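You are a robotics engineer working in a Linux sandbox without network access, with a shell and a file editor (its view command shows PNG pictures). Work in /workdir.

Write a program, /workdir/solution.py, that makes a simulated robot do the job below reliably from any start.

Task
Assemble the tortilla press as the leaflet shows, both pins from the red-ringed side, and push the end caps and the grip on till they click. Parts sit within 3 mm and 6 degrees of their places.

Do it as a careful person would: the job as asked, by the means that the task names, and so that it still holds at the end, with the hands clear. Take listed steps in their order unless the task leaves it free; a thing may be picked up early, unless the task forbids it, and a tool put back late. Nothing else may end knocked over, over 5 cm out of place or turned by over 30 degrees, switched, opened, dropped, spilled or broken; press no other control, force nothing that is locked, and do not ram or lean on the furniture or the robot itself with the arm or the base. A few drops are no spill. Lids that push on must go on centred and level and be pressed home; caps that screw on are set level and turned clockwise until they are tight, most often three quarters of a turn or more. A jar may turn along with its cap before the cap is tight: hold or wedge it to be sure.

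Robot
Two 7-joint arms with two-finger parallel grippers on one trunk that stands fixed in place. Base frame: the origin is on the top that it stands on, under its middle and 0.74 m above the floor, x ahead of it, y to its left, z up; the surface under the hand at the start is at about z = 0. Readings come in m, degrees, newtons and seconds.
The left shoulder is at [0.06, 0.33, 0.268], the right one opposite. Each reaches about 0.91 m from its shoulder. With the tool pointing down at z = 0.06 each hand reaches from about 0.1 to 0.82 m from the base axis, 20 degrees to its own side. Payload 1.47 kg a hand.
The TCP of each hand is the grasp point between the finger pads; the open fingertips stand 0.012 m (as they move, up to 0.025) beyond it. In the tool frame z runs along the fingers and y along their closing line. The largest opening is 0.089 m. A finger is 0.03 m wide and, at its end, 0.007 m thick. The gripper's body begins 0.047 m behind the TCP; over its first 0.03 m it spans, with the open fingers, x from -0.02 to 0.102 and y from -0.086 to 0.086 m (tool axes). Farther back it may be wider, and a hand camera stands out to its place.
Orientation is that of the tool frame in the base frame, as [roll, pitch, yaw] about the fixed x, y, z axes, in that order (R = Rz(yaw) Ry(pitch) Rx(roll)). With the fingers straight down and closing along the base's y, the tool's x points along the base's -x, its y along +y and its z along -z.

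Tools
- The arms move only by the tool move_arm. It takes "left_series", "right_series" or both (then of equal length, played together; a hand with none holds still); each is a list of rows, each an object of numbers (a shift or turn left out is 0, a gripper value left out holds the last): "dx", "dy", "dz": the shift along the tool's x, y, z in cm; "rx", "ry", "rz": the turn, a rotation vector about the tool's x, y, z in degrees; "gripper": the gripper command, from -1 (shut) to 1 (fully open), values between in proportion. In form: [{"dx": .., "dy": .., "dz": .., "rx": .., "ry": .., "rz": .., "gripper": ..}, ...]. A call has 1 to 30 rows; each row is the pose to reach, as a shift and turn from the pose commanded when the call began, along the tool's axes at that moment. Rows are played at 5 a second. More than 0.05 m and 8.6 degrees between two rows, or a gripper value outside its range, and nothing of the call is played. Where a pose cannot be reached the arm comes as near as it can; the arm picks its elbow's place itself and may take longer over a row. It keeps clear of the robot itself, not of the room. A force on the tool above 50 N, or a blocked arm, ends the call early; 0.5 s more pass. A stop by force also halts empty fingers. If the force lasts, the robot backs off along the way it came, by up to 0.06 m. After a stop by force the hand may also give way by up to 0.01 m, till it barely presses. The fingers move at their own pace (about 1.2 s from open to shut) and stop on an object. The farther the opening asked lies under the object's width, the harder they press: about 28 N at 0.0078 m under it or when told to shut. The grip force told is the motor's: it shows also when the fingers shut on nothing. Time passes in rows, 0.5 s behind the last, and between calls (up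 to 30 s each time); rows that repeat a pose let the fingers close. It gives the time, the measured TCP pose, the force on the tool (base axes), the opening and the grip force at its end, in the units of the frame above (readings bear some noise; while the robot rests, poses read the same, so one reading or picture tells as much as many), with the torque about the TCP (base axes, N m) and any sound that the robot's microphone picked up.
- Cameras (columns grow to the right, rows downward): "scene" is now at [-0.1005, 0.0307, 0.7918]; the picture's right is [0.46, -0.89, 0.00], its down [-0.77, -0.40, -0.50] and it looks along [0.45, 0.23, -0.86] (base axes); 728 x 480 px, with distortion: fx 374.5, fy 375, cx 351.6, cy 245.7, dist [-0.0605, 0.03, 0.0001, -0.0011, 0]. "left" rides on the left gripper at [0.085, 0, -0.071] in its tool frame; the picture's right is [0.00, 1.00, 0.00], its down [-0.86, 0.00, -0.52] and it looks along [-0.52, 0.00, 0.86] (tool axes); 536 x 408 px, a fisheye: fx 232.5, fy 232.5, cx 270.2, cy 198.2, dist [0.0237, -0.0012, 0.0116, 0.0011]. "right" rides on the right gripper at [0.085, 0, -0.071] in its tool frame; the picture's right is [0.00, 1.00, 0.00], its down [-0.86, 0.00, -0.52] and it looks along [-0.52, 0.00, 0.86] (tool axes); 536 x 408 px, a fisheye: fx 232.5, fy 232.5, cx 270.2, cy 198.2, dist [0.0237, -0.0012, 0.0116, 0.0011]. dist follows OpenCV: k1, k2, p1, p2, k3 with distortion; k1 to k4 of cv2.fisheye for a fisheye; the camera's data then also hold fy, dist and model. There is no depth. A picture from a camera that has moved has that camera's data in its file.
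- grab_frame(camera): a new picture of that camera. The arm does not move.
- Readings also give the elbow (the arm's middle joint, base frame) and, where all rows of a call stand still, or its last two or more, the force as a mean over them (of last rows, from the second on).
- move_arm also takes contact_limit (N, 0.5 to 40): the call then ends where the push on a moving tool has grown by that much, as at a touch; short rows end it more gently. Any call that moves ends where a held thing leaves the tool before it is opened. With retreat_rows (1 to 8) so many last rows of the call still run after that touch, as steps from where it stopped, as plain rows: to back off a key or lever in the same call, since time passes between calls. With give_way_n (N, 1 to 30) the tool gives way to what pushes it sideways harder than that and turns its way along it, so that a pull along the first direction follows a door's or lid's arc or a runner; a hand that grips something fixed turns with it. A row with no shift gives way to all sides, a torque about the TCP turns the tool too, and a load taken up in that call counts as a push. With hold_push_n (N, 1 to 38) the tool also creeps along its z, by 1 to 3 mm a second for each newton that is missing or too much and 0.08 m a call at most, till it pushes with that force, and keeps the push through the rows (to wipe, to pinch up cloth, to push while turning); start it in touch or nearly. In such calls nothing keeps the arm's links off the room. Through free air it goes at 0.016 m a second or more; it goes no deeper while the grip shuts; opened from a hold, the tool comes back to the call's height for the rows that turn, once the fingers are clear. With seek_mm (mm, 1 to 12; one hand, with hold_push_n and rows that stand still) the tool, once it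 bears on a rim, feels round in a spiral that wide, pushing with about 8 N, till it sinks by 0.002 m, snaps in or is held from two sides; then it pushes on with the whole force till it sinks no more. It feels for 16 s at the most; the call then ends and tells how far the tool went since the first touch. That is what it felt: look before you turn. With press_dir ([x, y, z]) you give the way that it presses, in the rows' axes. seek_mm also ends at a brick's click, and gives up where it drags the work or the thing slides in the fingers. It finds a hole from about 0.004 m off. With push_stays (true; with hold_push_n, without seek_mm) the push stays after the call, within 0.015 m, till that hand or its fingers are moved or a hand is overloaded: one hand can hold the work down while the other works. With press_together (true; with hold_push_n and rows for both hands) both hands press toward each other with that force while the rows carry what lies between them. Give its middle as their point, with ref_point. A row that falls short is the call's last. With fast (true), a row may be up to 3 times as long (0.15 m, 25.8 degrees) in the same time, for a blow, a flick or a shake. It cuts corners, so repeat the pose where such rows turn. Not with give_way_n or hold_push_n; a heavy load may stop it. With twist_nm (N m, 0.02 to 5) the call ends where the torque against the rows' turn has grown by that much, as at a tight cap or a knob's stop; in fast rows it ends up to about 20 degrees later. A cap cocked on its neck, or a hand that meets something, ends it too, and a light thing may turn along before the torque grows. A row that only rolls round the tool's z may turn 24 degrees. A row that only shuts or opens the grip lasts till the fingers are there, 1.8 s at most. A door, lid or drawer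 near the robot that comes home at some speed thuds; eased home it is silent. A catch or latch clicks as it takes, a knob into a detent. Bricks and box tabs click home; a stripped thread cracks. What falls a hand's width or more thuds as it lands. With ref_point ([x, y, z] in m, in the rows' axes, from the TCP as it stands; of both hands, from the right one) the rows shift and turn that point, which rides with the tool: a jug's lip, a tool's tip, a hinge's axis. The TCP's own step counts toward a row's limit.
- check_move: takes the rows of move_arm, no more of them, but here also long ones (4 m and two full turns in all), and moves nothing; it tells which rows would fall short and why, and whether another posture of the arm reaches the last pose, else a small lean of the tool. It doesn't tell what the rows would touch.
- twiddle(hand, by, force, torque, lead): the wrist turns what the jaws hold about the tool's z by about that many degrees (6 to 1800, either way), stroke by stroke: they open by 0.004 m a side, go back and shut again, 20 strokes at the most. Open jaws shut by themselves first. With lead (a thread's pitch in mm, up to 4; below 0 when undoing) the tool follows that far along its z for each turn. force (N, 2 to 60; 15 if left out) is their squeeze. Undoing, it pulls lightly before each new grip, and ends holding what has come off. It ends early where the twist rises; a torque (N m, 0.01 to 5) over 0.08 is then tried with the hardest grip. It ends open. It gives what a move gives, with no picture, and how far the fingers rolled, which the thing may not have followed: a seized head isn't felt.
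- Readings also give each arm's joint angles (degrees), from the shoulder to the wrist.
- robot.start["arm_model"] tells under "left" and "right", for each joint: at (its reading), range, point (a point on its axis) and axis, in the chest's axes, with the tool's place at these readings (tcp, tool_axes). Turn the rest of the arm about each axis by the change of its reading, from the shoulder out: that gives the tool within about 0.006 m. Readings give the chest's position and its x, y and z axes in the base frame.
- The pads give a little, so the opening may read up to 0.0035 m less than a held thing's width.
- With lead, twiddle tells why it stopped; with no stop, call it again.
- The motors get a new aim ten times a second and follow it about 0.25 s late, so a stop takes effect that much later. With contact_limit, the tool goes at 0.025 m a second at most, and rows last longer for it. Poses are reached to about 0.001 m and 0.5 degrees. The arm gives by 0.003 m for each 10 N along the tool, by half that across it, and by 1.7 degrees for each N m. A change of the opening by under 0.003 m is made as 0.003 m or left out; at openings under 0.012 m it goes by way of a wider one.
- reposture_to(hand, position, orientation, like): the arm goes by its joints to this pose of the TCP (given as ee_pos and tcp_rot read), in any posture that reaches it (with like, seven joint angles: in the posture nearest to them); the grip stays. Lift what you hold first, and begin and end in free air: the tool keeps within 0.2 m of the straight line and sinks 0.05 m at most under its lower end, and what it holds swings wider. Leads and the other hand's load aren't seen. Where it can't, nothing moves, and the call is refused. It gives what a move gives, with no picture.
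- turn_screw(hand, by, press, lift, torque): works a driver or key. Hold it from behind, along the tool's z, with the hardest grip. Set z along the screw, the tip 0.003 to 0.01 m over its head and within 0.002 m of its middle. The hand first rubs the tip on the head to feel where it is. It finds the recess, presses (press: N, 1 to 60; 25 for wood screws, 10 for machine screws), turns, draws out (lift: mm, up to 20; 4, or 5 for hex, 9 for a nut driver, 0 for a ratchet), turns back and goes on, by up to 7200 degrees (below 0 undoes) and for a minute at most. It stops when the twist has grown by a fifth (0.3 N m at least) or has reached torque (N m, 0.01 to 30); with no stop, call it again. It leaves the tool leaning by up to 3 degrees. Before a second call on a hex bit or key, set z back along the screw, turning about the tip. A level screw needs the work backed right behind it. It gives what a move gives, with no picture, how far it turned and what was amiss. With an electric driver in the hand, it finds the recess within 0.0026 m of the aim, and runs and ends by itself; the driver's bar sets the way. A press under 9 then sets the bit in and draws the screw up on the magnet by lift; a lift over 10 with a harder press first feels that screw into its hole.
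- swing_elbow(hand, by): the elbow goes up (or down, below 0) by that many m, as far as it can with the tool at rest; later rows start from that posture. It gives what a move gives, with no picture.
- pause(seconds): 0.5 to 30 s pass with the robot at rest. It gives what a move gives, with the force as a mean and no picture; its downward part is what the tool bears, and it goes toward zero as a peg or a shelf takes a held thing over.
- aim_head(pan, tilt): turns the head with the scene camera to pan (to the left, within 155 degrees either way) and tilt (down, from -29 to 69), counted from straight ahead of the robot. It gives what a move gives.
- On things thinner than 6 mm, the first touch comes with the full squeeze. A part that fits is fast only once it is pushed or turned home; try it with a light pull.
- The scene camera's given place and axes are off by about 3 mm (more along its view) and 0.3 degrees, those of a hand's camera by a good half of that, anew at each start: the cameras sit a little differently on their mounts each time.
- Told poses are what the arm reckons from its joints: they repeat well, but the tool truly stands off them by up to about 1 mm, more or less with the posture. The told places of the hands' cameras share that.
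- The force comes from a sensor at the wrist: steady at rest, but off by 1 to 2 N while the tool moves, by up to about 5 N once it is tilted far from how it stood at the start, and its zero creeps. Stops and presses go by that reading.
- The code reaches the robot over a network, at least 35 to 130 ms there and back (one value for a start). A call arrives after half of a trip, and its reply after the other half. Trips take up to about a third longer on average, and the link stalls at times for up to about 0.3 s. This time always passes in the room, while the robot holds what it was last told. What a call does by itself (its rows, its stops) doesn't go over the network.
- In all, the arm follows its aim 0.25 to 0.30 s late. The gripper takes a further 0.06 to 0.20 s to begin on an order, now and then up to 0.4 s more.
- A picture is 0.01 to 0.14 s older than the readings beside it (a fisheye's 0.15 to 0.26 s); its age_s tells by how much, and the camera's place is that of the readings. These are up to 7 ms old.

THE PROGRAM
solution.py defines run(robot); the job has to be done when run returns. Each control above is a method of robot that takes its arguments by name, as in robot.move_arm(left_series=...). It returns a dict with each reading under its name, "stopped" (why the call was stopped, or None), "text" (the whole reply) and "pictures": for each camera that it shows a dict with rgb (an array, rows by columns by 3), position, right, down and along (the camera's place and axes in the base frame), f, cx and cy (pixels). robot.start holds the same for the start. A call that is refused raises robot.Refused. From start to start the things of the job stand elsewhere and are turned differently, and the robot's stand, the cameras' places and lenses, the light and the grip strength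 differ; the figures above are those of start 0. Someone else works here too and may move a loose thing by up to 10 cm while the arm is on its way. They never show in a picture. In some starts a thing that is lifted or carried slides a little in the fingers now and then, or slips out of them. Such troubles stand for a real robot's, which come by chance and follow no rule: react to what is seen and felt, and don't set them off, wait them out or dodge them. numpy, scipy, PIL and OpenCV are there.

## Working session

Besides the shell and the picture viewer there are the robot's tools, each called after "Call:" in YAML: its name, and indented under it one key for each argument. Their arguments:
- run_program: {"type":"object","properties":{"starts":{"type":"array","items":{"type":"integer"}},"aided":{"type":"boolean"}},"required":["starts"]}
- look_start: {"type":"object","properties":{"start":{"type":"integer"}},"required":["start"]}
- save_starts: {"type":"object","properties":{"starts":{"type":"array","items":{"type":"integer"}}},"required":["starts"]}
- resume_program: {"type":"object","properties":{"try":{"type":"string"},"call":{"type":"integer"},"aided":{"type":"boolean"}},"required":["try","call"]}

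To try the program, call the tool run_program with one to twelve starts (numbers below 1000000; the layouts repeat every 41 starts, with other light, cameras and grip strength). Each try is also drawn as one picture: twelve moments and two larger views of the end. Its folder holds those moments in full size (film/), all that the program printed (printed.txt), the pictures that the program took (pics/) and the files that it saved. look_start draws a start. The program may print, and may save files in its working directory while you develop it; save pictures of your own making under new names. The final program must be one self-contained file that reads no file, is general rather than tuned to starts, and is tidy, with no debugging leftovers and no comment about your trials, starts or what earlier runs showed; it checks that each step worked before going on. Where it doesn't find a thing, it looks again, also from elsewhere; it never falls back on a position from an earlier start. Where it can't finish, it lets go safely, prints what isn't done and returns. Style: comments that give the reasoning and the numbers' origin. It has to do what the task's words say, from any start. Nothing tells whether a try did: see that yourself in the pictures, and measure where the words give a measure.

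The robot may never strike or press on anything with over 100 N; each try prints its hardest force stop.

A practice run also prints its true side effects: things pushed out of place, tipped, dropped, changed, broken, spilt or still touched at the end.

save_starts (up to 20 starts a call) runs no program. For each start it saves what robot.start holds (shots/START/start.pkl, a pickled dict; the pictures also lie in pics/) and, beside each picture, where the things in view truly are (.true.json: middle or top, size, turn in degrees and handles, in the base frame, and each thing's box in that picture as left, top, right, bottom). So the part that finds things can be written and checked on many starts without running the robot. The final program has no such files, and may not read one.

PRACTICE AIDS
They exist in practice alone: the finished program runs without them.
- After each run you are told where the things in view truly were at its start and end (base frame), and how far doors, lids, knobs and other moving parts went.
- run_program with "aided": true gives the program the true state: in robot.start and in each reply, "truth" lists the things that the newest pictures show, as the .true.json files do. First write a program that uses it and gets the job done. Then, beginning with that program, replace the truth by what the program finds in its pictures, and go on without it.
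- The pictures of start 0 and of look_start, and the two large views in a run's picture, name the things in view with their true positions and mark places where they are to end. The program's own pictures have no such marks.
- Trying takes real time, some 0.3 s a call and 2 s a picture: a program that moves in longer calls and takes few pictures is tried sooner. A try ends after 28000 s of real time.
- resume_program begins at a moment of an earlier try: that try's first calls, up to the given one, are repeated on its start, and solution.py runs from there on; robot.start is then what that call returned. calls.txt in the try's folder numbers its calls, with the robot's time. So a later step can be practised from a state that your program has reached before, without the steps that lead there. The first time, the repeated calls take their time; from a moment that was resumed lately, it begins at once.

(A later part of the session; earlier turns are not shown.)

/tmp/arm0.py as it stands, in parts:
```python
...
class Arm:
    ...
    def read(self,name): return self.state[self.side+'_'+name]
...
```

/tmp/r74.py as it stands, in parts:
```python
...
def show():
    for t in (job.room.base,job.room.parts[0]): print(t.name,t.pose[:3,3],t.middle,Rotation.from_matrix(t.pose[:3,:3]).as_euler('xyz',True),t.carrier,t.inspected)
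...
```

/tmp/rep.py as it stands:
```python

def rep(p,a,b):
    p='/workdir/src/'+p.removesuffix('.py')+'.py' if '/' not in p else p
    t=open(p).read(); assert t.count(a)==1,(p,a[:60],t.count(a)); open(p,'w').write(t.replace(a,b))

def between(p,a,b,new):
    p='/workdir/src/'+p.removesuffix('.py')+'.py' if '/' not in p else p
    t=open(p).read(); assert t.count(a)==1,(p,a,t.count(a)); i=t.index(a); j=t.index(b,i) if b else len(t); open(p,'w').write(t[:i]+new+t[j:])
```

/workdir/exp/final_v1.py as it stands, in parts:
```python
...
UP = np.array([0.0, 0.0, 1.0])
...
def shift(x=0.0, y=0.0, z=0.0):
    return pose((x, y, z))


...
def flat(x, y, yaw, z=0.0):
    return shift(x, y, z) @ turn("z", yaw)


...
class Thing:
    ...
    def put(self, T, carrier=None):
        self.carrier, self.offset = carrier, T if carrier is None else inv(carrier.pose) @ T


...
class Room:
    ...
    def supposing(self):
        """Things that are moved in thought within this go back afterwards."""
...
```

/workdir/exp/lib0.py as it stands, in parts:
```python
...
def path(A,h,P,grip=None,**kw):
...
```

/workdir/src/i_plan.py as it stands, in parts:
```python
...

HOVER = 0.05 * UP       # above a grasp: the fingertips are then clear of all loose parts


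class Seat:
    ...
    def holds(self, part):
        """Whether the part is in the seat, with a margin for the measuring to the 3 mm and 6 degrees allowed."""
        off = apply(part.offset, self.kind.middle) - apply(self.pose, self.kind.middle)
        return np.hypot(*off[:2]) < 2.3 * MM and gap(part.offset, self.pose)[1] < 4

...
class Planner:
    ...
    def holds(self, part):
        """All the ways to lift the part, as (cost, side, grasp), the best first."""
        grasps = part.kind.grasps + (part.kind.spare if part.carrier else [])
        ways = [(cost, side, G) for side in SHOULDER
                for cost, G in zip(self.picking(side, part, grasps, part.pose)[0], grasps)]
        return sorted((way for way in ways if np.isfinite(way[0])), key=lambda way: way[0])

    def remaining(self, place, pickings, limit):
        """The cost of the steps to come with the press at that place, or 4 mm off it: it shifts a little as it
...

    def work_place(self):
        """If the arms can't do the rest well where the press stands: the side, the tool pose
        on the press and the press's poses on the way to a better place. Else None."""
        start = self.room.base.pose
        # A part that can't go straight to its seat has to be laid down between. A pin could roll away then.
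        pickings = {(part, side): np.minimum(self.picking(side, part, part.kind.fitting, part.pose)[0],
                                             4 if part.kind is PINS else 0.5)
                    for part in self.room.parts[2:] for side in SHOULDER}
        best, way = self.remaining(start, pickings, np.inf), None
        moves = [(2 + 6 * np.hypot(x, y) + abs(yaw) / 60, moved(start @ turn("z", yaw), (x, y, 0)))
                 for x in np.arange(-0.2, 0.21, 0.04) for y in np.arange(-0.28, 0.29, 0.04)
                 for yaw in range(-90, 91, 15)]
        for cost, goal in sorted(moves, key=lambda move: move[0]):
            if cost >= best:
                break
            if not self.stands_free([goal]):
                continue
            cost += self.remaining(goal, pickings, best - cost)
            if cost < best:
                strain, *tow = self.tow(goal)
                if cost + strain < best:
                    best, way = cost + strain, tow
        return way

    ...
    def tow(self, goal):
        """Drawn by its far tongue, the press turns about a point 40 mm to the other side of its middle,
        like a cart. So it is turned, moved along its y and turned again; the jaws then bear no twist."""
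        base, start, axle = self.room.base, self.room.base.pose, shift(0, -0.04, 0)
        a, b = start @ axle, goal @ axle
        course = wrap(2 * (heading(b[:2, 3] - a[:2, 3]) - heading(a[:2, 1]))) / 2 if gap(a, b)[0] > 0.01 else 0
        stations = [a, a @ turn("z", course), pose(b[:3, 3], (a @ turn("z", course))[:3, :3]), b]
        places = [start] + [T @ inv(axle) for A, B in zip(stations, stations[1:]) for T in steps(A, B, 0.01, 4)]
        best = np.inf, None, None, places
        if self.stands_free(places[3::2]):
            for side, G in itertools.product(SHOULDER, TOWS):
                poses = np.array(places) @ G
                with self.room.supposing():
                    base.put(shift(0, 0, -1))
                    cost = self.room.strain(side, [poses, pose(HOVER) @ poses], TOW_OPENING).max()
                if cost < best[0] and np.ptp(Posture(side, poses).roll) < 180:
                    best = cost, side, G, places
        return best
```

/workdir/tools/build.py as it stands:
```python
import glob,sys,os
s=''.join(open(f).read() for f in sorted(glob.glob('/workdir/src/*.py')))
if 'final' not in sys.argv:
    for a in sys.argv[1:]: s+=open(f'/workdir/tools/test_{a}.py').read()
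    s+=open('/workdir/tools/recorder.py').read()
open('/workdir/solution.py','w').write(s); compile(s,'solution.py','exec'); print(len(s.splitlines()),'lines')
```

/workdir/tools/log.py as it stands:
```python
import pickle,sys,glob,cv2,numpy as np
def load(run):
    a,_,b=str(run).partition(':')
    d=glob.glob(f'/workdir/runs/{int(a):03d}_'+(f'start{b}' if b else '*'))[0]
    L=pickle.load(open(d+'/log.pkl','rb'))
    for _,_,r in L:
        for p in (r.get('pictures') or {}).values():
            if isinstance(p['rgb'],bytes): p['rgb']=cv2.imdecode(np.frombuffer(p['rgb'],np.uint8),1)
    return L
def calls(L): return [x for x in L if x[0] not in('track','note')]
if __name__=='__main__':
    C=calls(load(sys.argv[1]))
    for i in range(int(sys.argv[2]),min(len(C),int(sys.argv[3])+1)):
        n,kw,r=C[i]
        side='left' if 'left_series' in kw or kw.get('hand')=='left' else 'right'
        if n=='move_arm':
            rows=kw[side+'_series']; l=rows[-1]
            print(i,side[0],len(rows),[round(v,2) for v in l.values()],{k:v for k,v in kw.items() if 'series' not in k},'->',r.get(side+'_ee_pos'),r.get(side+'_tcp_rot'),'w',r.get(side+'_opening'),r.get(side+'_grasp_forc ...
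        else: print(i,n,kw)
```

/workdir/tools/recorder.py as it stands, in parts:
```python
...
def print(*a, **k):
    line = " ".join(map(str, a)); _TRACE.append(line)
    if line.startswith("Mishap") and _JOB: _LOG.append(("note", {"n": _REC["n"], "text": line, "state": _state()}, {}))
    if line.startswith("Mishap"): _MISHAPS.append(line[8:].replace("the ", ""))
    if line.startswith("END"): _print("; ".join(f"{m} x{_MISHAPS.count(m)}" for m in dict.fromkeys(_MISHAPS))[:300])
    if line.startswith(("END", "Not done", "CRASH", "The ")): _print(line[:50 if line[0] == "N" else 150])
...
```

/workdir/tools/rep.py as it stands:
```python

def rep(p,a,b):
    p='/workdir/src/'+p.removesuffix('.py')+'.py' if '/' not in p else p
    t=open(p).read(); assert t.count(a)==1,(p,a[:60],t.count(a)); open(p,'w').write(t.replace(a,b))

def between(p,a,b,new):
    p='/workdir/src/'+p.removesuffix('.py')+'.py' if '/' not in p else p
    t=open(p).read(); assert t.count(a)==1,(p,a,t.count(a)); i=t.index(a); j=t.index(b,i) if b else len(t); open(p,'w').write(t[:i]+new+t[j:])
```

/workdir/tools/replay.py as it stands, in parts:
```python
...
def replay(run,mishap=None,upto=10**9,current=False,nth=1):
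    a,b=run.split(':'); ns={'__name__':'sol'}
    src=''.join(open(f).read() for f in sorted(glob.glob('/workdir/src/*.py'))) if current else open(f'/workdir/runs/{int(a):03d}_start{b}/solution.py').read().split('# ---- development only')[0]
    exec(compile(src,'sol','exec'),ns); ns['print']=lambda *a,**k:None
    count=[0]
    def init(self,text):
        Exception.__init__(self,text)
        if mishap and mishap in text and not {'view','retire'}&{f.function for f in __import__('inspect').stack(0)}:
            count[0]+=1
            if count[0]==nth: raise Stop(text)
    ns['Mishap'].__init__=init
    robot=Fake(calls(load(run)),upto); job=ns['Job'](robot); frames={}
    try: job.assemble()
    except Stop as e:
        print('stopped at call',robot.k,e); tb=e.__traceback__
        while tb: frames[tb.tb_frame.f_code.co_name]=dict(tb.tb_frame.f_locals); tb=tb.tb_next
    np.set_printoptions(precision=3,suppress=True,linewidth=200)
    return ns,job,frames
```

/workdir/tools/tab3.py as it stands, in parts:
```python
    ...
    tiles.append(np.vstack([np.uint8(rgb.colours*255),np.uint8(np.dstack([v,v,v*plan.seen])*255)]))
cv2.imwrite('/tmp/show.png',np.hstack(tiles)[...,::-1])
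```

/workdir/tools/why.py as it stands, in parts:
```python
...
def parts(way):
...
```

```bash
cd /workdir && export OMP_NUM_THREADS=1 OPENBLAS_NUM_THREADS=1 && cat > /tmp/p307.py <<'EOF'
import sys; sys.path.insert(0,'/workdir/tools')
from replay import *
import re
tr=open('/workdir/runs/041_start307/trace.txt').read()
print(re.findall(r'#\d+ t=\S+ (?:make_reachable|pick \w+ \w+|lay \w+)',tr))
EOF
python3 /tmp/p307.py; awk '{print $1,$2,$4}' runs/040_start307/calls.txt | sed -n '185,235p' | tr '\n' ';'
```

```text
['#25 t=43.7 pick liner right', '#43 t=72.0 pick plate left', '#64 t=104.8 make_reachable', '#106 t=193.4 pick plate left', '#124 t=220.1 pick pin right', '#148 t=263.0 pick cap right', '#179 t=316.7 pick lever left', '#200 t=349.1 pick pin right', '#223 t=388.4 pick cap right', '#252 t=436.9 pick grip right']
185 359.1 grab_frame;186 360.6 move_arm;187 362.6 move_arm;188 362.6 grab_frame;189 364.2 move_arm;190 365.6 move_arm;191 365.6 grab_frame;192 368.3 move_arm;193 370.3 move_arm;194 370.4 grab_frame;195 373.1 move_arm;196 378.7 move_arm;197 379.6 move_arm;198 380.6 move_arm;199 382.0 move_arm;200 383.4 move_arm;201 385.0 move_arm;202 385.1 grab_frame;203 387.5 move_arm;204 389.6 move_arm;205 389.6 grab_frame;206 391.7 move_arm;207 391.8 grab_frame;208 394.1 move_arm;209 394.2 grab_frame;210 396.4 move_arm;211 396.4 grab_frame;212 398.7 move_arm;213 398.8 grab_frame;214 402.2 move_arm;215 404.2 move_arm;216 406.0 move_arm;217 407.9 move_arm;218 407.9 grab_frame;219 411.3 move_arm;220 412.7 move_arm;221 413.5 move_arm;222 414.9 move_arm;223 416.9 move_arm;224 418.7 move_arm;225 420.9 move_arm;226 421.0 grab_frame;227 424.7 move_arm;228 425.9 move_arm;229 427.4 move_arm;230 429.7 move_arm;231 431.6 move_arm;232 433.6 move_arm;233 435.6 move_arm;234 437.6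 move_arm;235 437.7 grab_frame;
```

```bash
cd /workdir && export OMP_NUM_THREADS=1 OPENBLAS_NUM_THREADS=1 && cat > /tmp/fix.py <<'EOF'
exec(open('/workdir/tools/rep.py').read())
rep('src/i_plan.py','''    def work_place(self):
''','''    def lifting(self, place):
        """The cost of lifting the loose parts with the press at that place, where it may be in the fingers' way."""
        with self.room.supposing():
            self.room.base.put(place)
            return sum(min([way[0] for way in self.holds(part)] + [10])
                       for part in self.room.parts if part.carrier is None)

    def work_place(self):
''')
rep('src/i_plan.py','''        best, way = self.remaining(start, pickings, np.inf), None
''','''        unhindered = self.lifting(NOWHERE)
        best, way = self.remaining(start, pickings, np.inf) + self.lifting(start) - unhindered, None
''')
rep('src/i_plan.py','''            if cost < best:
                strain, *tow = self.tow(goal)
''','''            if cost < best:
                cost += self.lifting(goal) - unhindered
            if cost < best:
                strain, *tow = self.tow(goal)
''')
rep('src/i_plan.py','base.put(shift(0, 0, -1))','base.put(NOWHERE)')
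rep('src/i_plan.py','''HOVER = 0.05 * UP       # above a grasp: the fingertips are then clear of all loose parts
''','''HOVER = 0.05 * UP       # above a grasp: the fingertips are then clear of all loose parts
NOWHERE = shift(z=-1)   # where a thing is supposed to be when it shouldn't count as an obstacle
''')
EOF
python3 /tmp/fix.py; cat > /tmp/p307.py <<'EOF'
import sys,time; sys.path.insert(0,'/workdir/tools')
from replay import *
ns0,job0,_=replay('41:307',upto=123)
for name,src in (('old',open('/workdir/exp/final_v1.py').read()),('new',''.join(open(f).read() for f in sorted(glob.glob('/workdir/src/*.py'))))):
    ns={}; exec(src,ns); flat=ns['flat']
    room=ns['Room'](); room.table=ns['Table'].__new__(ns['Table']); room.table.frame,room.table.half=job0.room.table.frame,job0.room.table.half
    for a,b in zip([room.leaflet,room.rest,room.base]+room.parts,[job0.room.leaflet,job0.room.rest,job0.room.base]+job0.room.parts):
        a.offset=b.offset; a.carrier=room.base if b.carrier is job0.room.base else None
    P=ns['Planner'](room)
    for label,T in (('as towed in 040',flat(0.256,0.0,-5)),('start',flat(0.252,-0.21,-95))):
        room.base.put(T); t=time.time(); w=P.work_place()
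        print(name,label,'lever holds',[round(h[0],1) for h in P.holds(room.parts[2])][:3],'tow to',w and (w[2][-1][:2,3].round(3),round(ns['yaw_of'](w[2][-1]))),'%.1fs'%(time.time()-t))
EOF
python3 /tmp/p307.py
```

```text
stopped at call 124 end
old as towed in 040 lever holds [] tow to None 0.4s
old start lever holds [np.float64(0.0), np.float64(0.0), np.float64(0.0)] tow to (array([ 0.252, -0.17 ]), -125) 14.8s
new as towed in 040 lever holds [] tow to (array([ 0.216, -0.04 ]), 25) 7.4s
new start lever holds [np.float64(0.0), np.float64(0.0), np.float64(0.0)] tow to (array([ 0.252, -0.17 ]), -125) 9.0s
```

```bash
cd /workdir && cat > tools/sheet.py <<'EOF'
"""sheet.py RUNDIR list | sheet.py RUNDIR name... : lists pictures with camera place, or tiles them into /tmp/show.png"""
import sys,glob,json,os
from PIL import Image,ImageDraw
d=glob.glob(f'/workdir/runs/{int(sys.argv[1].split(":")[0]):03d}_start{sys.argv[1].split(":")[1]}')[0]+'/pics/'
if sys.argv[2]=='list':
    for f in sorted(glob.glob(d+'*.json')):
        j=json.load(open(f)); print(os.path.basename(f)[:5].replace('_',''),*(round(1000*x) for x in j['position']),end='; ')
else:
    fs=[glob.glob(d+f'{int(n):03d}_*.png')[0] for n in sys.argv[2:]]; W=Image.new('RGB',(536*2,408*((len(fs)+1)//2)))
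    for k,f in enumerate(fs):
        i=Image.open(f).convert('RGB').resize((536,408)); ImageDraw.Draw(i).text((3,3),os.path.basename(f),fill='yellow'); W.paste(i,(536*(k%2),408*(k//2)))
    W.save('/tmp/show.png')
EOF
python3 tools/sheet.py 40:299 list | cut -c700-; echo; python3 tools/sheet.py 40:307 list | cut -c1-620
```

```text
112 169; 189l 193 -111 167; 194l 316 -284 127; 203l 248 -364 138; 211r 166 -465 140; 215l 326 -239 141; 221l 316 -286 127; 230l 194 -112 167; 233l 192 -114 112; 236l 182 -132 111; 239l 182 -132 156; 242l 285 -122 149; 252l 564 86 149; 260l 414 -199 182; 262l 414 -199 177; 267l 415 -199 196; 272r 350 -554 152; 281r 398 -216 177; 283r 400 -214 143; 291r 434 -153 188; 295r 266 -615 144; 303r 399 -214 183; 306r 398 -214 150; 309r 388 -233 150; 312r 387 -234 195; 315r 484 -237 172; 328r 288 177 149; 334r 232 -90 184; 336r 231 -93 150; 341l 480 -76 163; 345r 232 -92 149; 361l 403 -141 220; 366l 156 -49 199; 378r 365 -218 219; 

000l 305 -30 391; 000r -17 -730 426; 000s -100 -20 788; 001l 305 -30 391; 002r -17 -730 426; 004s -113 -47 792; 006s -93 0 792; 008s -113 47 792; 013l 298 312 270; 018l 26 183 269; 026r 296 -276 230; 030r 290 -417 93; 040r 253 -194 128; 043r 252 -194 77; 049r 253 -194 114; 051r 292 -148 270; 054r 341 -197 230; 057r 324 -186 207; 069l 254 -210 161; 079l 258 -239 169; 081l 260 -240 118; 087l 258 -239 151; 090l 218 108 153; 099l 335 -246 190; 101l 337 -245 157; 107l 338 -244 176; 110l 338 196 225; 114l 305 214 161; 117l 428 214 140; 119r 382 -593 157; 122r 437 -583 159; 124r 285 -610 137; 126r 239 -676 140; 129r 215
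```

```bash
cd /workdir && python3 tools/sheet.py 40:299 list | cut -c480-720; python3 tools/sheet.py 40:299 189 194 215 230 && cp /tmp/show.png /tmp/a.png && python3 tools/sheet.py 40:307 43 49
```

```text
38; 098r 243 -445 141; 101r 257 -620 140; 110l 336 -215 182; 123l 274 -213 210; 127r 410 -565 141; 141r 208 -85 166; 143r 210 -84 108; 151r 244 -25 154; 155r 154 -528 107; 164r 328 -270 106; 177l 313 -283 128; 187l 192 -112 169; 189l 193 -11
```

View /tmp/a.png

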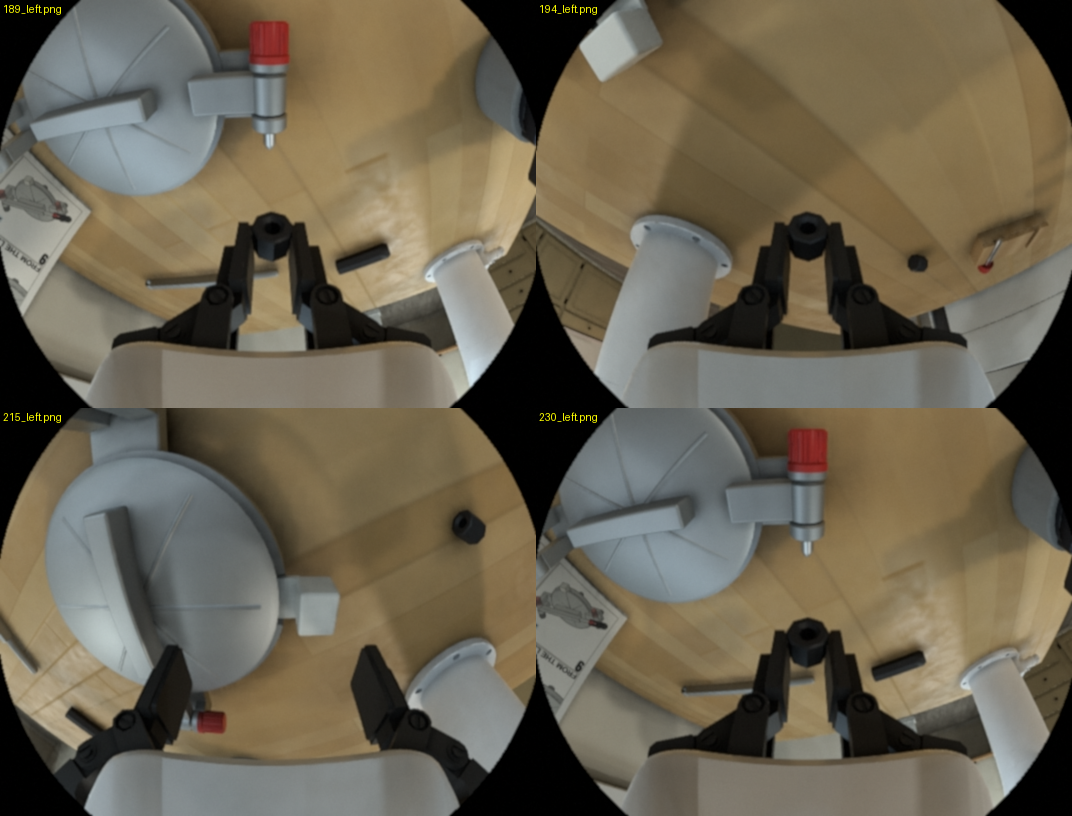

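View /tmp/show.png

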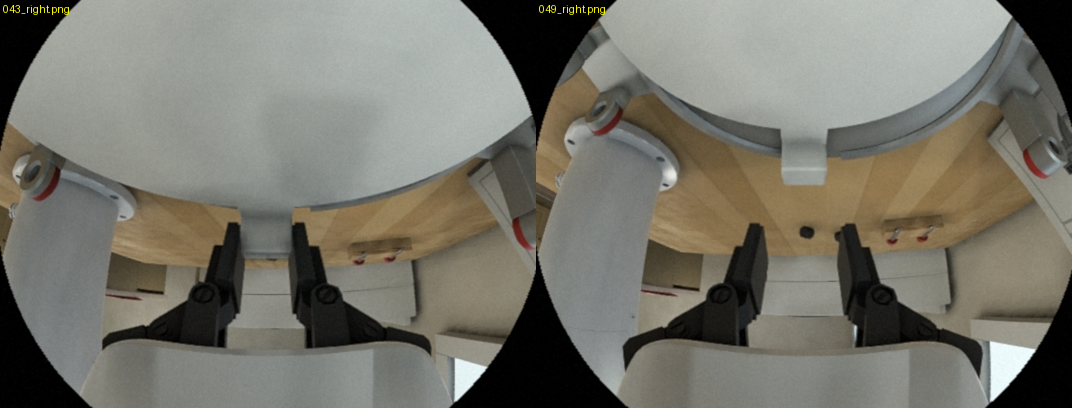

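```bash
cd /workdir && python3 tools/build.py
```

```text
2398 lines
```

Call:
run_program:
  starts: [310,311,312,313,314,315,316,317,318,319,320,348]
  aided: true

```text
start 310: the program ran to its end; ended at 556 s after 331 calls; force stops 0; side effects: none; picture: runs/042_start310/film.png
truly, at the start (base frame, m): tortilla press base middle [0.262, 0.253, 0.036], turned -94.0 degrees; press liner middle [0.276, 0.053, 0.011], turned -174.0 degrees; pressing plate middle [0.204, 0.479, 0.013], turned -90.0 degrees; press lever middle [0.198, 0.597, 0.008], turned -90.0 degrees; press pin middle [0.439, -0.069, 0.02], turned 18.0 degrees; press pin middle [0.495, -0.051, 0.02], turned -162.0 degrees; lever grip middle [0.398, 0.671, 0.011], turned -86.0 degrees; end cap middle [0.128, -0.029, 0.01], turned -68.0 degrees; end cap middle [0.238, -0.152, 0.01], turned -90.0 degrees; pin rest middle [0.465, -0.054, 0.011], turned -72.0 degrees; leaflet middle [0.552, 0.364, 0.133], turned -86.0 degrees
truly, at the end (base frame, m): tortilla press base middle [0.303, 0.139, 0.036], turned -81.0 degrees; press liner middle [0.305, 0.123, 0.035], turned -81.0 degrees; pressing plate middle [0.283, 0.136, 0.041], turned -81.0 degrees; press lever middle [0.304, 0.138, 0.062], turned -81.0 degrees; press pin middle [0.19, 0.119, 0.038], turned 9.0 degrees; press pin middle [0.417, 0.155, 0.062], turned -169.0 degrees; lever grip middle [0.206, 0.122, 0.062], turned -81.0 degrees; end cap middle [0.412, 0.188, 0.062], turned -169.0 degrees; end cap middle [0.185, 0.153, 0.038], turned -172.0 degrees; leaflet middle [0.552, 0.364, 0.133], turned -86.0 degrees; pin rest middle [0.465, -0.054, 0.011], turned -72.0 degrees
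truly, parts that move: stove front left knob turns from 180 (shut) to 0 (open) degrees: 180 at the start, 180 to 180 on the way, 180 at the end

END calls=331 t=556.0 cpu=56

start 311: the program ran to its end; ended at 525 s after 302 calls; force stops 0; side effects: none; picture: runs/042_start311/film.png
truly, at the start (base frame, m): tortilla press base middle [0.301, 0.246, 0.036], turned -90.0 degrees; press liner middle [0.267, 0.037, 0.011], turned 176.0 degrees; pressing plate middle [0.358, 0.46, 0.013], turned -85.0 degrees; press lever middle [0.345, 0.62, 0.008], turned -90.0 degrees; press pin middle [0.346, -0.157, 0.02], turned 35.0 degrees; press pin middle [0.395, -0.123, 0.02], turned -145.0 degrees; lever grip middle [0.287, 0.672, 0.011], turned -114.0 degrees; end cap middle [0.25, -0.088, 0.01], turned -106.0 degrees; end cap middle [0.212, -0.174, 0.01], turned -89.0 degrees; leaflet middle [0.584, 0.25, 0.133], turned -90.0 degrees; pin rest middle [0.367, -0.134, 0.011], turned -55.0 degrees
truly, at the end (base frame, m): tortilla press base middle [0.346, 0.09, 0.036], turned -93.0 degrees; press liner middle [0.345, 0.075, 0.035], turned -93.0 degrees; pressing plate middle [0.326, 0.091, 0.041], turned -93.0 degrees; press lever middle [0.347, 0.089, 0.062], turned -93.0 degrees; press pin middle [0.231, 0.094, 0.039], turned -3.0 degrees; press pin middle [0.461, 0.082, 0.061], turned 177.0 degrees; lever grip middle [0.248, 0.094, 0.062], turned -93.0 degrees; end cap middle [0.463, 0.116, 0.062], turned 177.0 degrees; end cap middle [0.233, 0.128, 0.039], turned -3.0 degrees; pin rest middle [0.366, -0.135, 0.011], turned -55.0 degrees; leaflet middle [0.584, 0.25, 0.133], turned -90.0 degrees

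END calls=302 t=524.8 cpu=56

start 312: the program ran to its end; ended at 495 s after 303 calls; force stops 0; side effects: none; picture: runs/042_start312/film.png
truly, at the start (base frame, m): tortilla press base middle [0.389, -0.116, 0.036], turned -43.0 degrees; press liner middle [0.488, -0.306, 0.011], turned -132.0 degrees; pressing plate middle [0.212, 0.037, 0.013], turned -47.0 degrees; press lever middle [0.178, 0.186, 0.008], turned -46.0 degrees; press pin middle [0.692, -0.332, 0.02], turned 69.0 degrees; press pin middle [0.713, -0.277, 0.02], turned -111.0 degrees; lever grip middle [0.077, 0.162, 0.011], turned -47.0 degrees; end cap middle [0.529, -0.464, 0.01], turned -9.0 degrees; end cap middle [0.592, -0.435, 0.01], turned -61.0 degrees; leaflet middle [0.613, 0.058, 0.133], turned -46.0 degrees; pin rest middle [0.697, -0.302, 0.011], turned -21.0 degrees
truly, at the end (base frame, m): tortilla press base middle [0.39, -0.113, 0.036], turned -44.0 degrees; press liner middle [0.402, -0.124, 0.035], turned -43.0 degrees; pressing plate middle [0.377, -0.128, 0.041], turned -44.0 degrees; press lever middle [0.391, -0.112, 0.062], turned -44.0 degrees; press pin middle [0.471, -0.031, 0.061], turned 46.0 degrees; press pin middle [0.312, -0.197, 0.038], turned -134.0 degrees; lever grip middle [0.323, -0.183, 0.062], turned -44.0 degrees; end cap middle [0.287, -0.174, 0.038], turned -134.0 degrees; end cap middle [0.446, -0.008, 0.061], turned -134.0 degrees; leaflet middle [0.613, 0.058, 0.133], turned -46.0 degrees; pin rest middle [0.696, -0.302, 0.011], turned -20.0 degrees

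END calls=303 t=494.9 cpu=47

start 313: the program ran to its end; ended at 524 s after 323 calls; force stops 0; side effects: none; picture: runs/042_start313/film.png
truly, at the start (base frame, m): tortilla press base middle [0.276, 0.236, 0.036], turned -88.0 degrees; press liner middle [0.296, 0.042, 0.011], turned 177.0 degrees; pressing plate middle [0.25, 0.473, 0.013], turned 0.0 degrees; press lever middle [0.259, 0.616, 0.008], turned -87.0 degrees; press pin middle [0.299, -0.108, 0.02], turned -31.0 degrees; press pin middle [0.35, -0.139, 0.02], turned 149.0 degrees; lever grip middle [0.225, 0.703, 0.011], turned -103.0 degrees; end cap middle [0.163, 0.03, 0.01], turned -97.0 degrees; end cap middle [0.188, -0.14, 0.01], turned -102.0 degrees; pin rest middle [0.328, -0.118, 0.011], turned -121.0 degrees; leaflet middle [0.573, 0.317, 0.133], turned -88.0 degrees
truly, at the end (base frame, m): tortilla press base middle [0.32, 0.158, 0.036], turned -75.0 degrees; press liner middle [0.324, 0.143, 0.035], turned -74.0 degrees; pressing plate middle [0.3, 0.153, 0.041], turned -75.0 degrees; press lever middle [0.321, 0.159, 0.062], turned -75.0 degrees; press pin middle [0.209, 0.127, 0.039], turned 15.0 degrees; press pin middle [0.431, 0.187, 0.061], turned -165.0 degrees; lever grip middle [0.226, 0.133, 0.062], turned -75.0 degrees; end cap middle [0.423, 0.219, 0.061], turned -165.0 degrees; end cap middle [0.2, 0.159, 0.039], turned 16.0 degrees; pin rest middle [0.328, -0.118, 0.011], turned -121.0 degrees; leaflet middle [0.573, 0.317, 0.133], turned -88.0 degrees
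truly, parts that move: stove front left knob turns from 180 (shut) to 0 (open) degrees: 180 at the start, 180 to 180 on the way, 180 at the end
fingers didn't close on plate x1
END calls=323 t=524.3 cpu=57

start 314: the program ran to its end; ended at 444 s after 281 calls; force stops 0; side effects: none; picture: runs/042_start314/film.png
truly, at the start (base frame, m): tortilla press base middle [0.368, 0.123, 0.036], turned -133.0 degrees; press liner middle [0.236, -0.027, 0.011], turned 132.0 degrees; pressing plate middle [0.503, 0.293, 0.013], turned -134.0 degrees; press lever middle [0.554, 0.459, 0.008], turned -137.0 degrees; press pin middle [0.101, -0.163, 0.02], turned -45.0 degrees; press pin middle [0.143, -0.204, 0.02], turned 136.0 degrees; lever grip middle [0.696, 0.447, 0.011], turned -165.0 degrees; end cap middle [0.166, -0.123, 0.01], turned -138.0 degrees; end cap middle [0.123, -0.085, 0.01], turned -112.0 degrees; leaflet middle [0.581, -0.034, 0.133], turned -131.0 degrees; pin rest middle [0.127, -0.179, 0.011], turned -134.0 degrees
truly, at the end (base frame, m): tortilla press base middle [0.37, 0.122, 0.036], turned -133.0 degrees; press liner middle [0.359, 0.11, 0.035], turned -133.0 degrees; pressing plate middle [0.355, 0.136, 0.041], turned -133.0 degrees; press lever middle [0.371, 0.121, 0.062], turned -133.0 degrees; press pin middle [0.453, 0.042, 0.062], turned -43.0 degrees; press pin middle [0.285, 0.199, 0.038], turned 137.0 degrees; lever grip middle [0.299, 0.188, 0.062], turned -133.0 degrees; end cap middle [0.476, 0.067, 0.062], turned -44.0 degrees; end cap middle [0.308, 0.224, 0.038], turned 137.0 degrees; leaflet middle [0.581, -0.034, 0.133], turned -131.0 degrees; pin rest middle [0.127, -0.178, 0.011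], turned -134.0 degrees
truly, parts that move: stove front left knob turns from 180 (shut) to 0 (open) degrees: 180 at the start, 180 to 180 on the way, 180 at the end

END calls=281 t=444.0 cpu=44

start 315: the program ran to its end; ended at 520 s after 334 calls; force stops 0; side effects: none; picture: runs/042_start315/film.png
truly, at the start (base frame, m): tortilla press base middle [0.358, -0.15, 0.036], turned -39.0 degrees; press liner middle [0.521, -0.275, 0.011], turned -136.0 degrees; pressing plate middle [0.211, -0.002, 0.013], turned -45.0 degrees; press lever middle [0.147, 0.167, 0.008], turned -50.0 degrees; press pin middle [0.64, -0.355, 0.02], turned 14.0 degrees; press pin middle [0.697, -0.341, 0.02], turned -166.0 degrees; lever grip middle [0.04, 0.187, 0.011], turned -79.0 degrees; end cap middle [0.464, -0.44, 0.01], turned -16.0 degrees; end cap middle [0.535, -0.49, 0.01], turned -36.0 degrees; leaflet middle [0.585, 0.044, 0.133], turned -43.0 degrees; pin rest middle [0.667, -0.342, 0.011], turned -76.0 degrees
truly, at the end (base frame, m): tortilla press base middle [0.359, -0.148, 0.036], turned -39.0 degrees; press liner middle [0.371, -0.158, 0.035], turned -39.0 degrees; pressing plate middle [0.347, -0.163, 0.041], turned -39.0 degrees; press lever middle [0.36, -0.147, 0.062], turned -39.0 degrees; press pin middle [0.288, -0.238, 0.038], turned 51.0 degrees; press pin middle [0.433, -0.059, 0.062], turned -129.0 degrees; lever grip middle [0.298, -0.224, 0.062], turned -39.0 degrees; end cap middle [0.262, -0.217, 0.038], turned -129.0 degrees; end cap middle [0.407, -0.038, 0.062], turned -129.0 degrees; leaflet middle [0.585, 0.044, 0.133], turned -43.0 degrees; pin rest middle [0.666, -0.342, 0.011], turned -77.0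 degrees

END calls=334 t=520.2 cpu=45

start 316: the program ran to its end; ended at 474 s after 307 calls; force stops 0; side effects: none; picture: runs/042_start316/film.png
truly, at the start (base frame, m): tortilla press base middle [0.392, -0.156, 0.036], turned -92.0 degrees; press liner middle [0.328, -0.353, 0.011], turned -176.0 degrees; pressing plate middle [0.434, 0.059, 0.013], turned -80.0 degrees; press lever middle [0.435, 0.196, 0.008], turned -83.0 degrees; press pin middle [0.529, -0.523, 0.02], turned 13.0 degrees; press pin middle [0.587, -0.51, 0.02], turned -167.0 degrees; lever grip middle [0.289, 0.265, 0.011], turned -99.0 degrees; end cap middle [0.267, -0.491, 0.01], turned -64.0 degrees; end cap middle [0.319, -0.528, 0.01], turned -72.0 degrees; pin rest middle [0.556, -0.51, 0.011], turned -77.0 degrees; leaflet middle [0.671, -0.223, 0.133], turned -89.0 degrees
truly, at the end (base frame, m): tortilla press base middle [0.396, -0.156, 0.036], turned -92.0 degrees; press liner middle [0.395, -0.171, 0.035], turned -92.0 degrees; pressing plate middle [0.376, -0.156, 0.041], turned -92.0 degrees; press lever middle [0.398, -0.156, 0.062], turned -92.0 degrees; press pin middle [0.511, -0.162, 0.062], turned -5.0 degrees; press pin middle [0.281, -0.153, 0.038], turned 178.0 degrees; lever grip middle [0.299, -0.152, 0.062], turned -92.0 degrees; end cap middle [0.513, -0.128, 0.062], turned -155.0 degrees; end cap middle [0.282, -0.119, 0.038], turned -2.0 degrees; leaflet middle [0.671, -0.223, 0.133], turned -89.0 degrees; pin rest middle [0.557, -0.509, 0.011], turned -78.0 degrees
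truly, parts that move: stove front left knob turns from 180 (shut) to 0 (open) degrees: 180 at the start, 180 to 180 on the way, 180 at the end
lever slipped out of fingers x1; plate or lever doesn't stay straight x1
END calls=307 t=474.3 cpu=47

start 317: the program ran to its end; ended at 495 s after 313 calls; force stops 0; side effects: none; picture: runs/042_start317/film.png
truly, at the start (base frame, m): tortilla press base middle [0.372, -0.207, 0.036], turned -44.0 degrees; press liner middle [0.508, -0.353, 0.011], turned -129.0 degrees; pressing plate middle [0.201, -0.076, 0.013], turned -47.0 degrees; press lever middle [0.123, 0.023, 0.008], turned -43.0 degrees; press pin middle [0.744, -0.375, 0.02], turned 81.0 degrees; press pin middle [0.753, -0.317, 0.02], turned -99.0 degrees; lever grip middle [0.109, 0.176, 0.011], turned -46.0 degrees; end cap middle [0.46, -0.534, 0.01], turned -50.0 degrees; end cap middle [0.503, -0.586, 0.01], turned -14.0 degrees; leaflet middle [0.491, 0.05, 0.133], turned -51.0 degrees
truly, at the end (base frame, m): tortilla press base middle [0.375, -0.204, 0.036], turned -44.0 degrees; press liner middle [0.386, -0.215, 0.035], turned -44.0 degrees; pressing plate middle [0.361, -0.218, 0.041], turned -44.0 degrees; press lever middle [0.376, -0.203, 0.062], turned -44.0 degrees; press pin middle [0.455, -0.122, 0.062], turned 46.0 degrees; press pin middle [0.296, -0.288, 0.038], turned -134.0 degrees; lever grip middle [0.308, -0.274, 0.062], turned -44.0 degrees; end cap middle [0.272, -0.264, 0.038], turned -137.0 degrees; end cap middle [0.431, -0.098, 0.062], turned 46.0 degrees; leaflet middle [0.491, 0.05, 0.133], turned -51.0 degrees

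END calls=313 t=495.3 cpu=57

start 318: the program ran to its end; ended at 424 s after 256 calls; force stops 0; side effects: none; picture: runs/042_start318/film.png
truly, at the start (base frame, m): tortilla press base middle [0.341, -0.26, 0.036], turned -90.0 degrees; press liner middle [0.361, -0.453, 0.011], turned -180.0 degrees; pressing plate middle [0.423, -0.062, 0.013], turned -88.0 degrees; press lever middle [0.358, 0.114, 0.008], turned -93.0 degrees; press pin middle [0.455, -0.641, 0.02], turned 38.0 degrees; press pin middle [0.501, -0.605, 0.02], turned -142.0 degrees; lever grip middle [0.403, 0.165, 0.011], turned -106.0 degrees; end cap middle [0.354, -0.584, 0.01], turned -58.0 degrees; end cap middle [0.228, -0.554, 0.01], turned -91.0 degrees; stove front left knob middle [0.186, -0.985, 0.117], turned to 180.0 degrees (shut 180.0, open 0.0); leaflet middle [0.657, -0.248, 0.133], turned -91.0 degrees
truly, at the end (base frame, m): tortilla press base middle [0.38, -0.115, 0.036], turned -81.0 degrees; press liner middle [0.382, -0.133, 0.035], turned -80.0 degrees; pressing plate middle [0.36, -0.12, 0.041], turned -82.0 degrees; press lever middle [0.381, -0.115, 0.062], turned -82.0 degrees; press pin middle [0.266, -0.134, 0.038], turned 9.0 degrees; press pin middle [0.494, -0.1, 0.061], turned -171.0 degrees; lever grip middle [0.283, -0.129, 0.062], turned -82.0 degrees; end cap middle [0.489, -0.066, 0.061], turned -171.0 degrees; end cap middle [0.261, -0.101, 0.038], turned 9.0 degrees; leaflet middle [0.657, -0.248, 0.133], turned -91.0 degrees
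truly, parts that move: stove front left knob turns from 180 (shut) to 0 (open) degrees: 180 at the start, 180 to 180 on the way, 180 at the end

END calls=256 t=424.1 cpu=54

start 319: the program ran to its end; ended at 391 s after 252 calls; force stops 0; side effects: none; picture: runs/042_start319/film.png
truly, at the start (base frame, m): tortilla press base middle [0.383, -0.157, 0.036], turned -94.0 degrees; press liner middle [0.401, -0.354, 0.011], turned 177.0 degrees; pressing plate middle [0.446, 0.076, 0.013], turned -96.0 degrees; press lever middle [0.38, 0.212, 0.008], turned -84.0 degrees; press pin middle [0.438, -0.523, 0.02], turned 4.0 degrees; press pin middle [0.497, -0.518, 0.02], turned -175.0 degrees; lever grip middle [0.474, 0.278, 0.011], turned -76.0 degrees; end cap middle [0.273, -0.392, 0.01], turned -71.0 degrees; end cap middle [0.181, -0.472, 0.01], turned -92.0 degrees; pin rest middle [0.467, -0.514, 0.011], turned -86.0 degrees; leaflet middle [0.672, -0.136, 0.133], turned -90.0 degrees
truly, at the end (base frame, m): tortilla press base middle [0.387, -0.157, 0.036], turned -94.0 degrees; press liner middle [0.386, -0.173, 0.035], turned -94.0 degrees; pressing plate middle [0.367, -0.156, 0.041], turned -94.0 degrees; press lever middle [0.389, -0.157, 0.062], turned -94.0 degrees; press pin middle [0.502, -0.166, 0.062], turned -6.0 degrees; press pin middle [0.272, -0.151, 0.039], turned 176.0 degrees; lever grip middle [0.291, -0.15, 0.062], turned -94.0 degrees; end cap middle [0.505, -0.133, 0.062], turned 178.0 degrees; end cap middle [0.275, -0.117, 0.039], turned -3.0 degrees; pin rest middle [0.466, -0.514, 0.011], turned -86.0 degrees; leaflet middle [0.672, -0.136, 0.133], turned -90.0 degrees
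truly, parts that move: stove front left knob turns from 180 (shut) to 0 (open) degrees: 180 at the start, 180 to 180 on the way, 180 at the end

END calls=252 t=391.3 cpu=43

start 320: the program ran to its end; ended at 545 s after 315 calls; force stops 0; side effects: none; picture: runs/042_start320/film.png
truly, at the start (base frame, m): tortilla press base middle [0.292, 0.258, 0.036], turned -81.0 degrees; press liner middle [0.268, 0.047, 0.011], turned -176.0 degrees; pressing plate middle [0.1, 0.485, 0.013], turned -92.0 degrees; press lever middle [0.39, 0.532, 0.008], turned -91.0 degrees; press pin middle [0.314, -0.134, 0.02], turned -15.0 degrees; press pin middle [0.371, -0.149, 0.02], turned 165.0 degrees; lever grip middle [0.242, 0.703, 0.011], turned -97.0 degrees; end cap middle [0.094, 0.016, 0.01], turned -94.0 degrees; end cap middle [0.199, -0.148, 0.01], turned -68.0 degrees; leaflet middle [0.572, 0.235, 0.133], turned -87.0 degrees; pin rest middle [0.344, -0.135, 0.011], turned -105.0 degrees
truly, at the end (base frame, m): tortilla press base middle [0.334, 0.101, 0.036], turned -83.0 degrees; press liner middle [0.336, 0.086, 0.035], turned -83.0 degrees; pressing plate middle [0.314, 0.1, 0.041], turned -82.0 degrees; press lever middle [0.335, 0.102, 0.062], turned -83.0 degrees; press pin middle [0.448, 0.115, 0.062], turned 6.0 degrees; press pin middle [0.22, 0.085, 0.039], turned -172.0 degrees; lever grip middle [0.237, 0.089, 0.062], turned -83.0 degrees; end cap middle [0.216, 0.119, 0.039], turned 2.0 degrees; end cap middle [0.444, 0.148, 0.062], turned 0.0 degrees; leaflet middle [0.572, 0.235, 0.133], turned -87.0 degrees; pin rest middle [0.344, -0.135, 0.011], turned -105.0 degrees
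plate isn't quite in its place x1
END calls=315 t=544.5 cpu=63

start 348: the program ran to its end; ended at 494 s after 297 calls; force stops 0; side effects: none; picture: runs/042_start348/film.png
truly, at the start (base frame, m): tortilla press base middle [0.252, -0.21, 0.036], turned -95.0 degrees; press liner middle [0.255, -0.415, 0.011], turned 176.0 degrees; pressing plate middle [0.218, 0.011, 0.013], turned -2.0 degrees; press lever middle [0.253, 0.154, 0.008], turned -96.0 degrees; press pin middle [0.378, -0.571, 0.02], turned 6.0 degrees; press pin middle [0.436, -0.564, 0.02], turned -173.0 degrees; lever grip middle [0.306, 0.213, 0.011], turned -91.0 degrees; end cap middle [0.228, -0.566, 0.01], turned -55.0 degrees; end cap middle [0.288, -0.595, 0.01], turned -122.0 degrees; leaflet middle [0.496, -0.116, 0.133], turned -90.0 degrees; stove front left knob middle [0.036, -0.935, 0.117], turned to 180.0 degrees (shut 180.0, open 0.0)
truly, at the end (base frame, m): tortilla press base middle [0.257, -0.178, 0.036], turned -122.0 degrees; press liner middle [0.248, -0.193, 0.035], turned -121.0 degrees; pressing plate middle [0.24, -0.167, 0.041], turned -122.0 degrees; press lever middle [0.258, -0.178, 0.062], turned -122.0 degrees; press pin middle [0.355, -0.24, 0.062], turned -32.0 degrees; press pin middle [0.159, -0.119, 0.039], turned 148.0 degrees; lever grip middle [0.175, -0.126, 0.062], turned -122.0 degrees; end cap middle [0.373, -0.211, 0.062], turned 148.0 degrees; end cap middle [0.177, -0.09, 0.039], turned -31.0 degrees; leaflet middle [0.496, -0.116, 0.133], turned -90.0 degrees
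truly, parts that move: stove front left knob turns from 180 (shut) to 0 (open) degrees: 180 at the start, 180 to 180 on the way, 180 at the end

END calls=297 t=494.0 cpu=55
```

```bash
cd /workdir && export OMP_NUM_THREADS=1 OPENBLAS_NUM_THREADS=1 && python3 tools/score.py 42; sed -n '/true_up/,$p' runs/042_start316/trace.txt | grep -E "askew|track base|Mishap|true_up|lim=" | cut -c1-120
```

```text
042_310 liner(-0.4 -0.5 0|0) plate(-0.2 -0.2 0|0) lever(1.1 -1.2 0|0) grip(1.6 -1.5 0|0) pin 1 pin 1 cap 1 cap 0 
042_311 liner(-1.5 -0.2 0|0) plate(0.0 -0.0 0|0) lever(0.9 -0.9 0|0) grip(1.1 -1.1 0|0) pin 1 pin 1 cap 0 cap 0 
042_312 liner(-0.2 0.4 0|1) plate(1.1 0.2 0|0) lever(0.0 -0.6 0|0) grip(0.4 0.1 0|0) pin 0 pin 1 cap 1 cap -0 
042_313 liner(-1.0 -0.0 0|1) plate(-0.3 -0.6 0|0) lever(-0.7 -0.8 0|0) grip(-0.2 -0.3 0|0) pin 0 pin -0 cap 0 cap 0 
042_314 liner(-0.2 0.1 0|0) plate(-0.0 -0.5 0|0) lever(0.0 -0.6 0|0) grip(0.2 0.1 0|0) pin 1 pin 1 cap 0 cap 0 
042_315 liner(-0.9 -0.2 0|0) plate(0.1 0.8 0|0) lever(0.1 -0.6 0|0) grip(0.4 -0.5 0|0) pin 0 pin 0 cap 1 cap 1 
042_316 liner(-1.5 -0.5 0|0) plate(0.7 0.0 0|0) lever(-0.1 -0.0 0|0) grip(-0.6 -0.1 0|0) pin 1 pin 0 cap 0 cap -0 
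042_317 liner(-0.9 -0.3 0|0) plate(-0.3 0.2 0|0) lever(0.0 -0.6 0|0) grip(0.4 0.1 0|0) pin -0 pin 1 cap 0 cap -1 
042_318 liner(1.6 -0.8 0|1) plate(1.8 -0.5 0|-1) lever(0.2 -1.0 0|-1) grip(-1.3 -1.0 0|-1) pin -0 pin 2 cap 1 cap 0 
042_319 liner(-0.5 0.1 0|0) plate(0.4 -0.0 0|0) lever(-0.1 -0.0 0|0) grip(-0.3 0.7 0|0) pin -0 pin 1 cap 0 cap 0 
042_320 liner(-1.4 0.2 0|0) plate(-1.4 0.0 0|1) lever(-0.9 -0.9 0|0) grip(0.1 -0.7 0|0) pin -1 pin 1 cap 0 cap -1 
042_348 liner(1.0 0.3 0|1) plate(-0.3 -0.2 0|0) lever(-0.5 -1.2 0|0) grip(-0.6 -0.1 0|0) pin -0 pin 1 cap -1 cap 0 
#253 t=400.3 true_up 
   #257 track base True 0.61/0.65/0.66 n=201 d=(1.3 0.4 -0.1 | 0.0 0.0 0.6)
   askew plate 1.7 (-2.0 4.2 0.0 | 0.0 0.0 0.7)
   askew grip 3.2 (4.3 3.4 0.0 | 0.0 0.0 0.3)
   #259 track base True 0.21/0.77/0.78 n=89 d=(-1.6 5.2 -0.1 | 0.0 0.0 -0.4)
   askew grip 0.1 (-1.8 -0.1 0.0 | 0.0 0.0 0.1)
   #260 t=411.8 r lim=6 F=[-0.3, -0.5, 0.5] w=0.0363 
   #267 track base True 0.76/0.75/0.75 n=162 d=(0.6 -1.5 -0.1 | 0.0 0.0 0.5)
   askew plate 0.3 (-0.5 0.5 0.0 | 0.0 0.0 0.5)
   askew grip 2.6 (0.3 2.5 0.0 | 0.0 0.0 -0.2)
   #269 track base True 0.82/0.82/0.76 n=80 d=(-0.7 1.0 0.0 | 0.0 0.0 -0.3)
   askew grip 0.8 (-0.3 0.7 0.0 | 0.0 0.0 -0.2)
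   #270 t=425.4 r lim=6 F=[-0.2, -0.5, 0.3] w=0.0366 
   #277 track base True 0.74/0.74/0.74 n=213 d=(-0.2 -1.0 -0.2 | 0.0 0.0 0.2)
   askew plate 0.1 (-0.2 0.1 0.0 | 0.0 0.0 0.8)
   askew grip 1.9 (0.3 1.8 0.0 | 0.0 0.0 -0.1)
   #279 track base True 0.75/0.74/0.74 n=80 d=(0.4 1.4 0.1 | 0.0 0.0 -0.2)
   askew grip 0.6 (-2.2 0.4 0.0 | 0.0 0.0 -0.4)
   #280 t=439.0 r lim=6 F=[-0.2, -0.3, 0.4] w=0.0355 
   #287 track base True 0.74/0.73/0.72 n=209 d=(-0.5 -0.8 -0.1 | 0.0 0.0 0.1)
   askew plate 0.2 (-0.1 0.2 0.0 | 0.0 0.0 0.8)
   askew grip 1.9 (0.3 1.9 0.0 | 0.0 0.0 -0.0)
   #289 track base True 0.81/0.81/0.81 n=105 d=(0.2 0.7 0.1 | 0.0 0.0 -0.0)
   askew grip 0.7 (-0.8 0.6 0.0 | 0.0 0.0 -0.1)
   #290 t=452.6 r lim=6 F=[0.0, -0.2, 0.6] w=0.0359 
Mishap: the plate or the lever doesn't stay straight
#295 t=458.4 true_up 
   #297 track base True 0.75/0.75/0.75 n=211 d=(-0.2 -1.3 -0.2 | 0.0 0.0 -0.0)
   askew plate 0.4 (0.1 0.3 0.0 | 0.0 0.0 0.9)
   askew grip 1.8 (0.5 1.7 0.0 | 0.0 0.0 -0.1)
   #299 track base True 0.74/0.72/0.74 n=141 d=(0.1 0.5 0.1 | 0.0 0.0 0.0)
   askew grip 0.8 (-0.2 0.7 0.0 | 0.0 0.0 -0.2)
   #300 t=466.2 r lim=6 F=[0.0, -0.4, 0.7] w=0.0363 
   #307 track base True 0.75/0.75/0.75 n=211 d=(-0.0 -0.3 -0.1 | 0.0 0.0 -0.1)
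   askew plate 0.5 (0.1 0.1 0.0 | 0.0 0.0 1.1)
   askew grip 1.2 (0.4 1.2 0.0 | 0.0 0.0 0.0)
```

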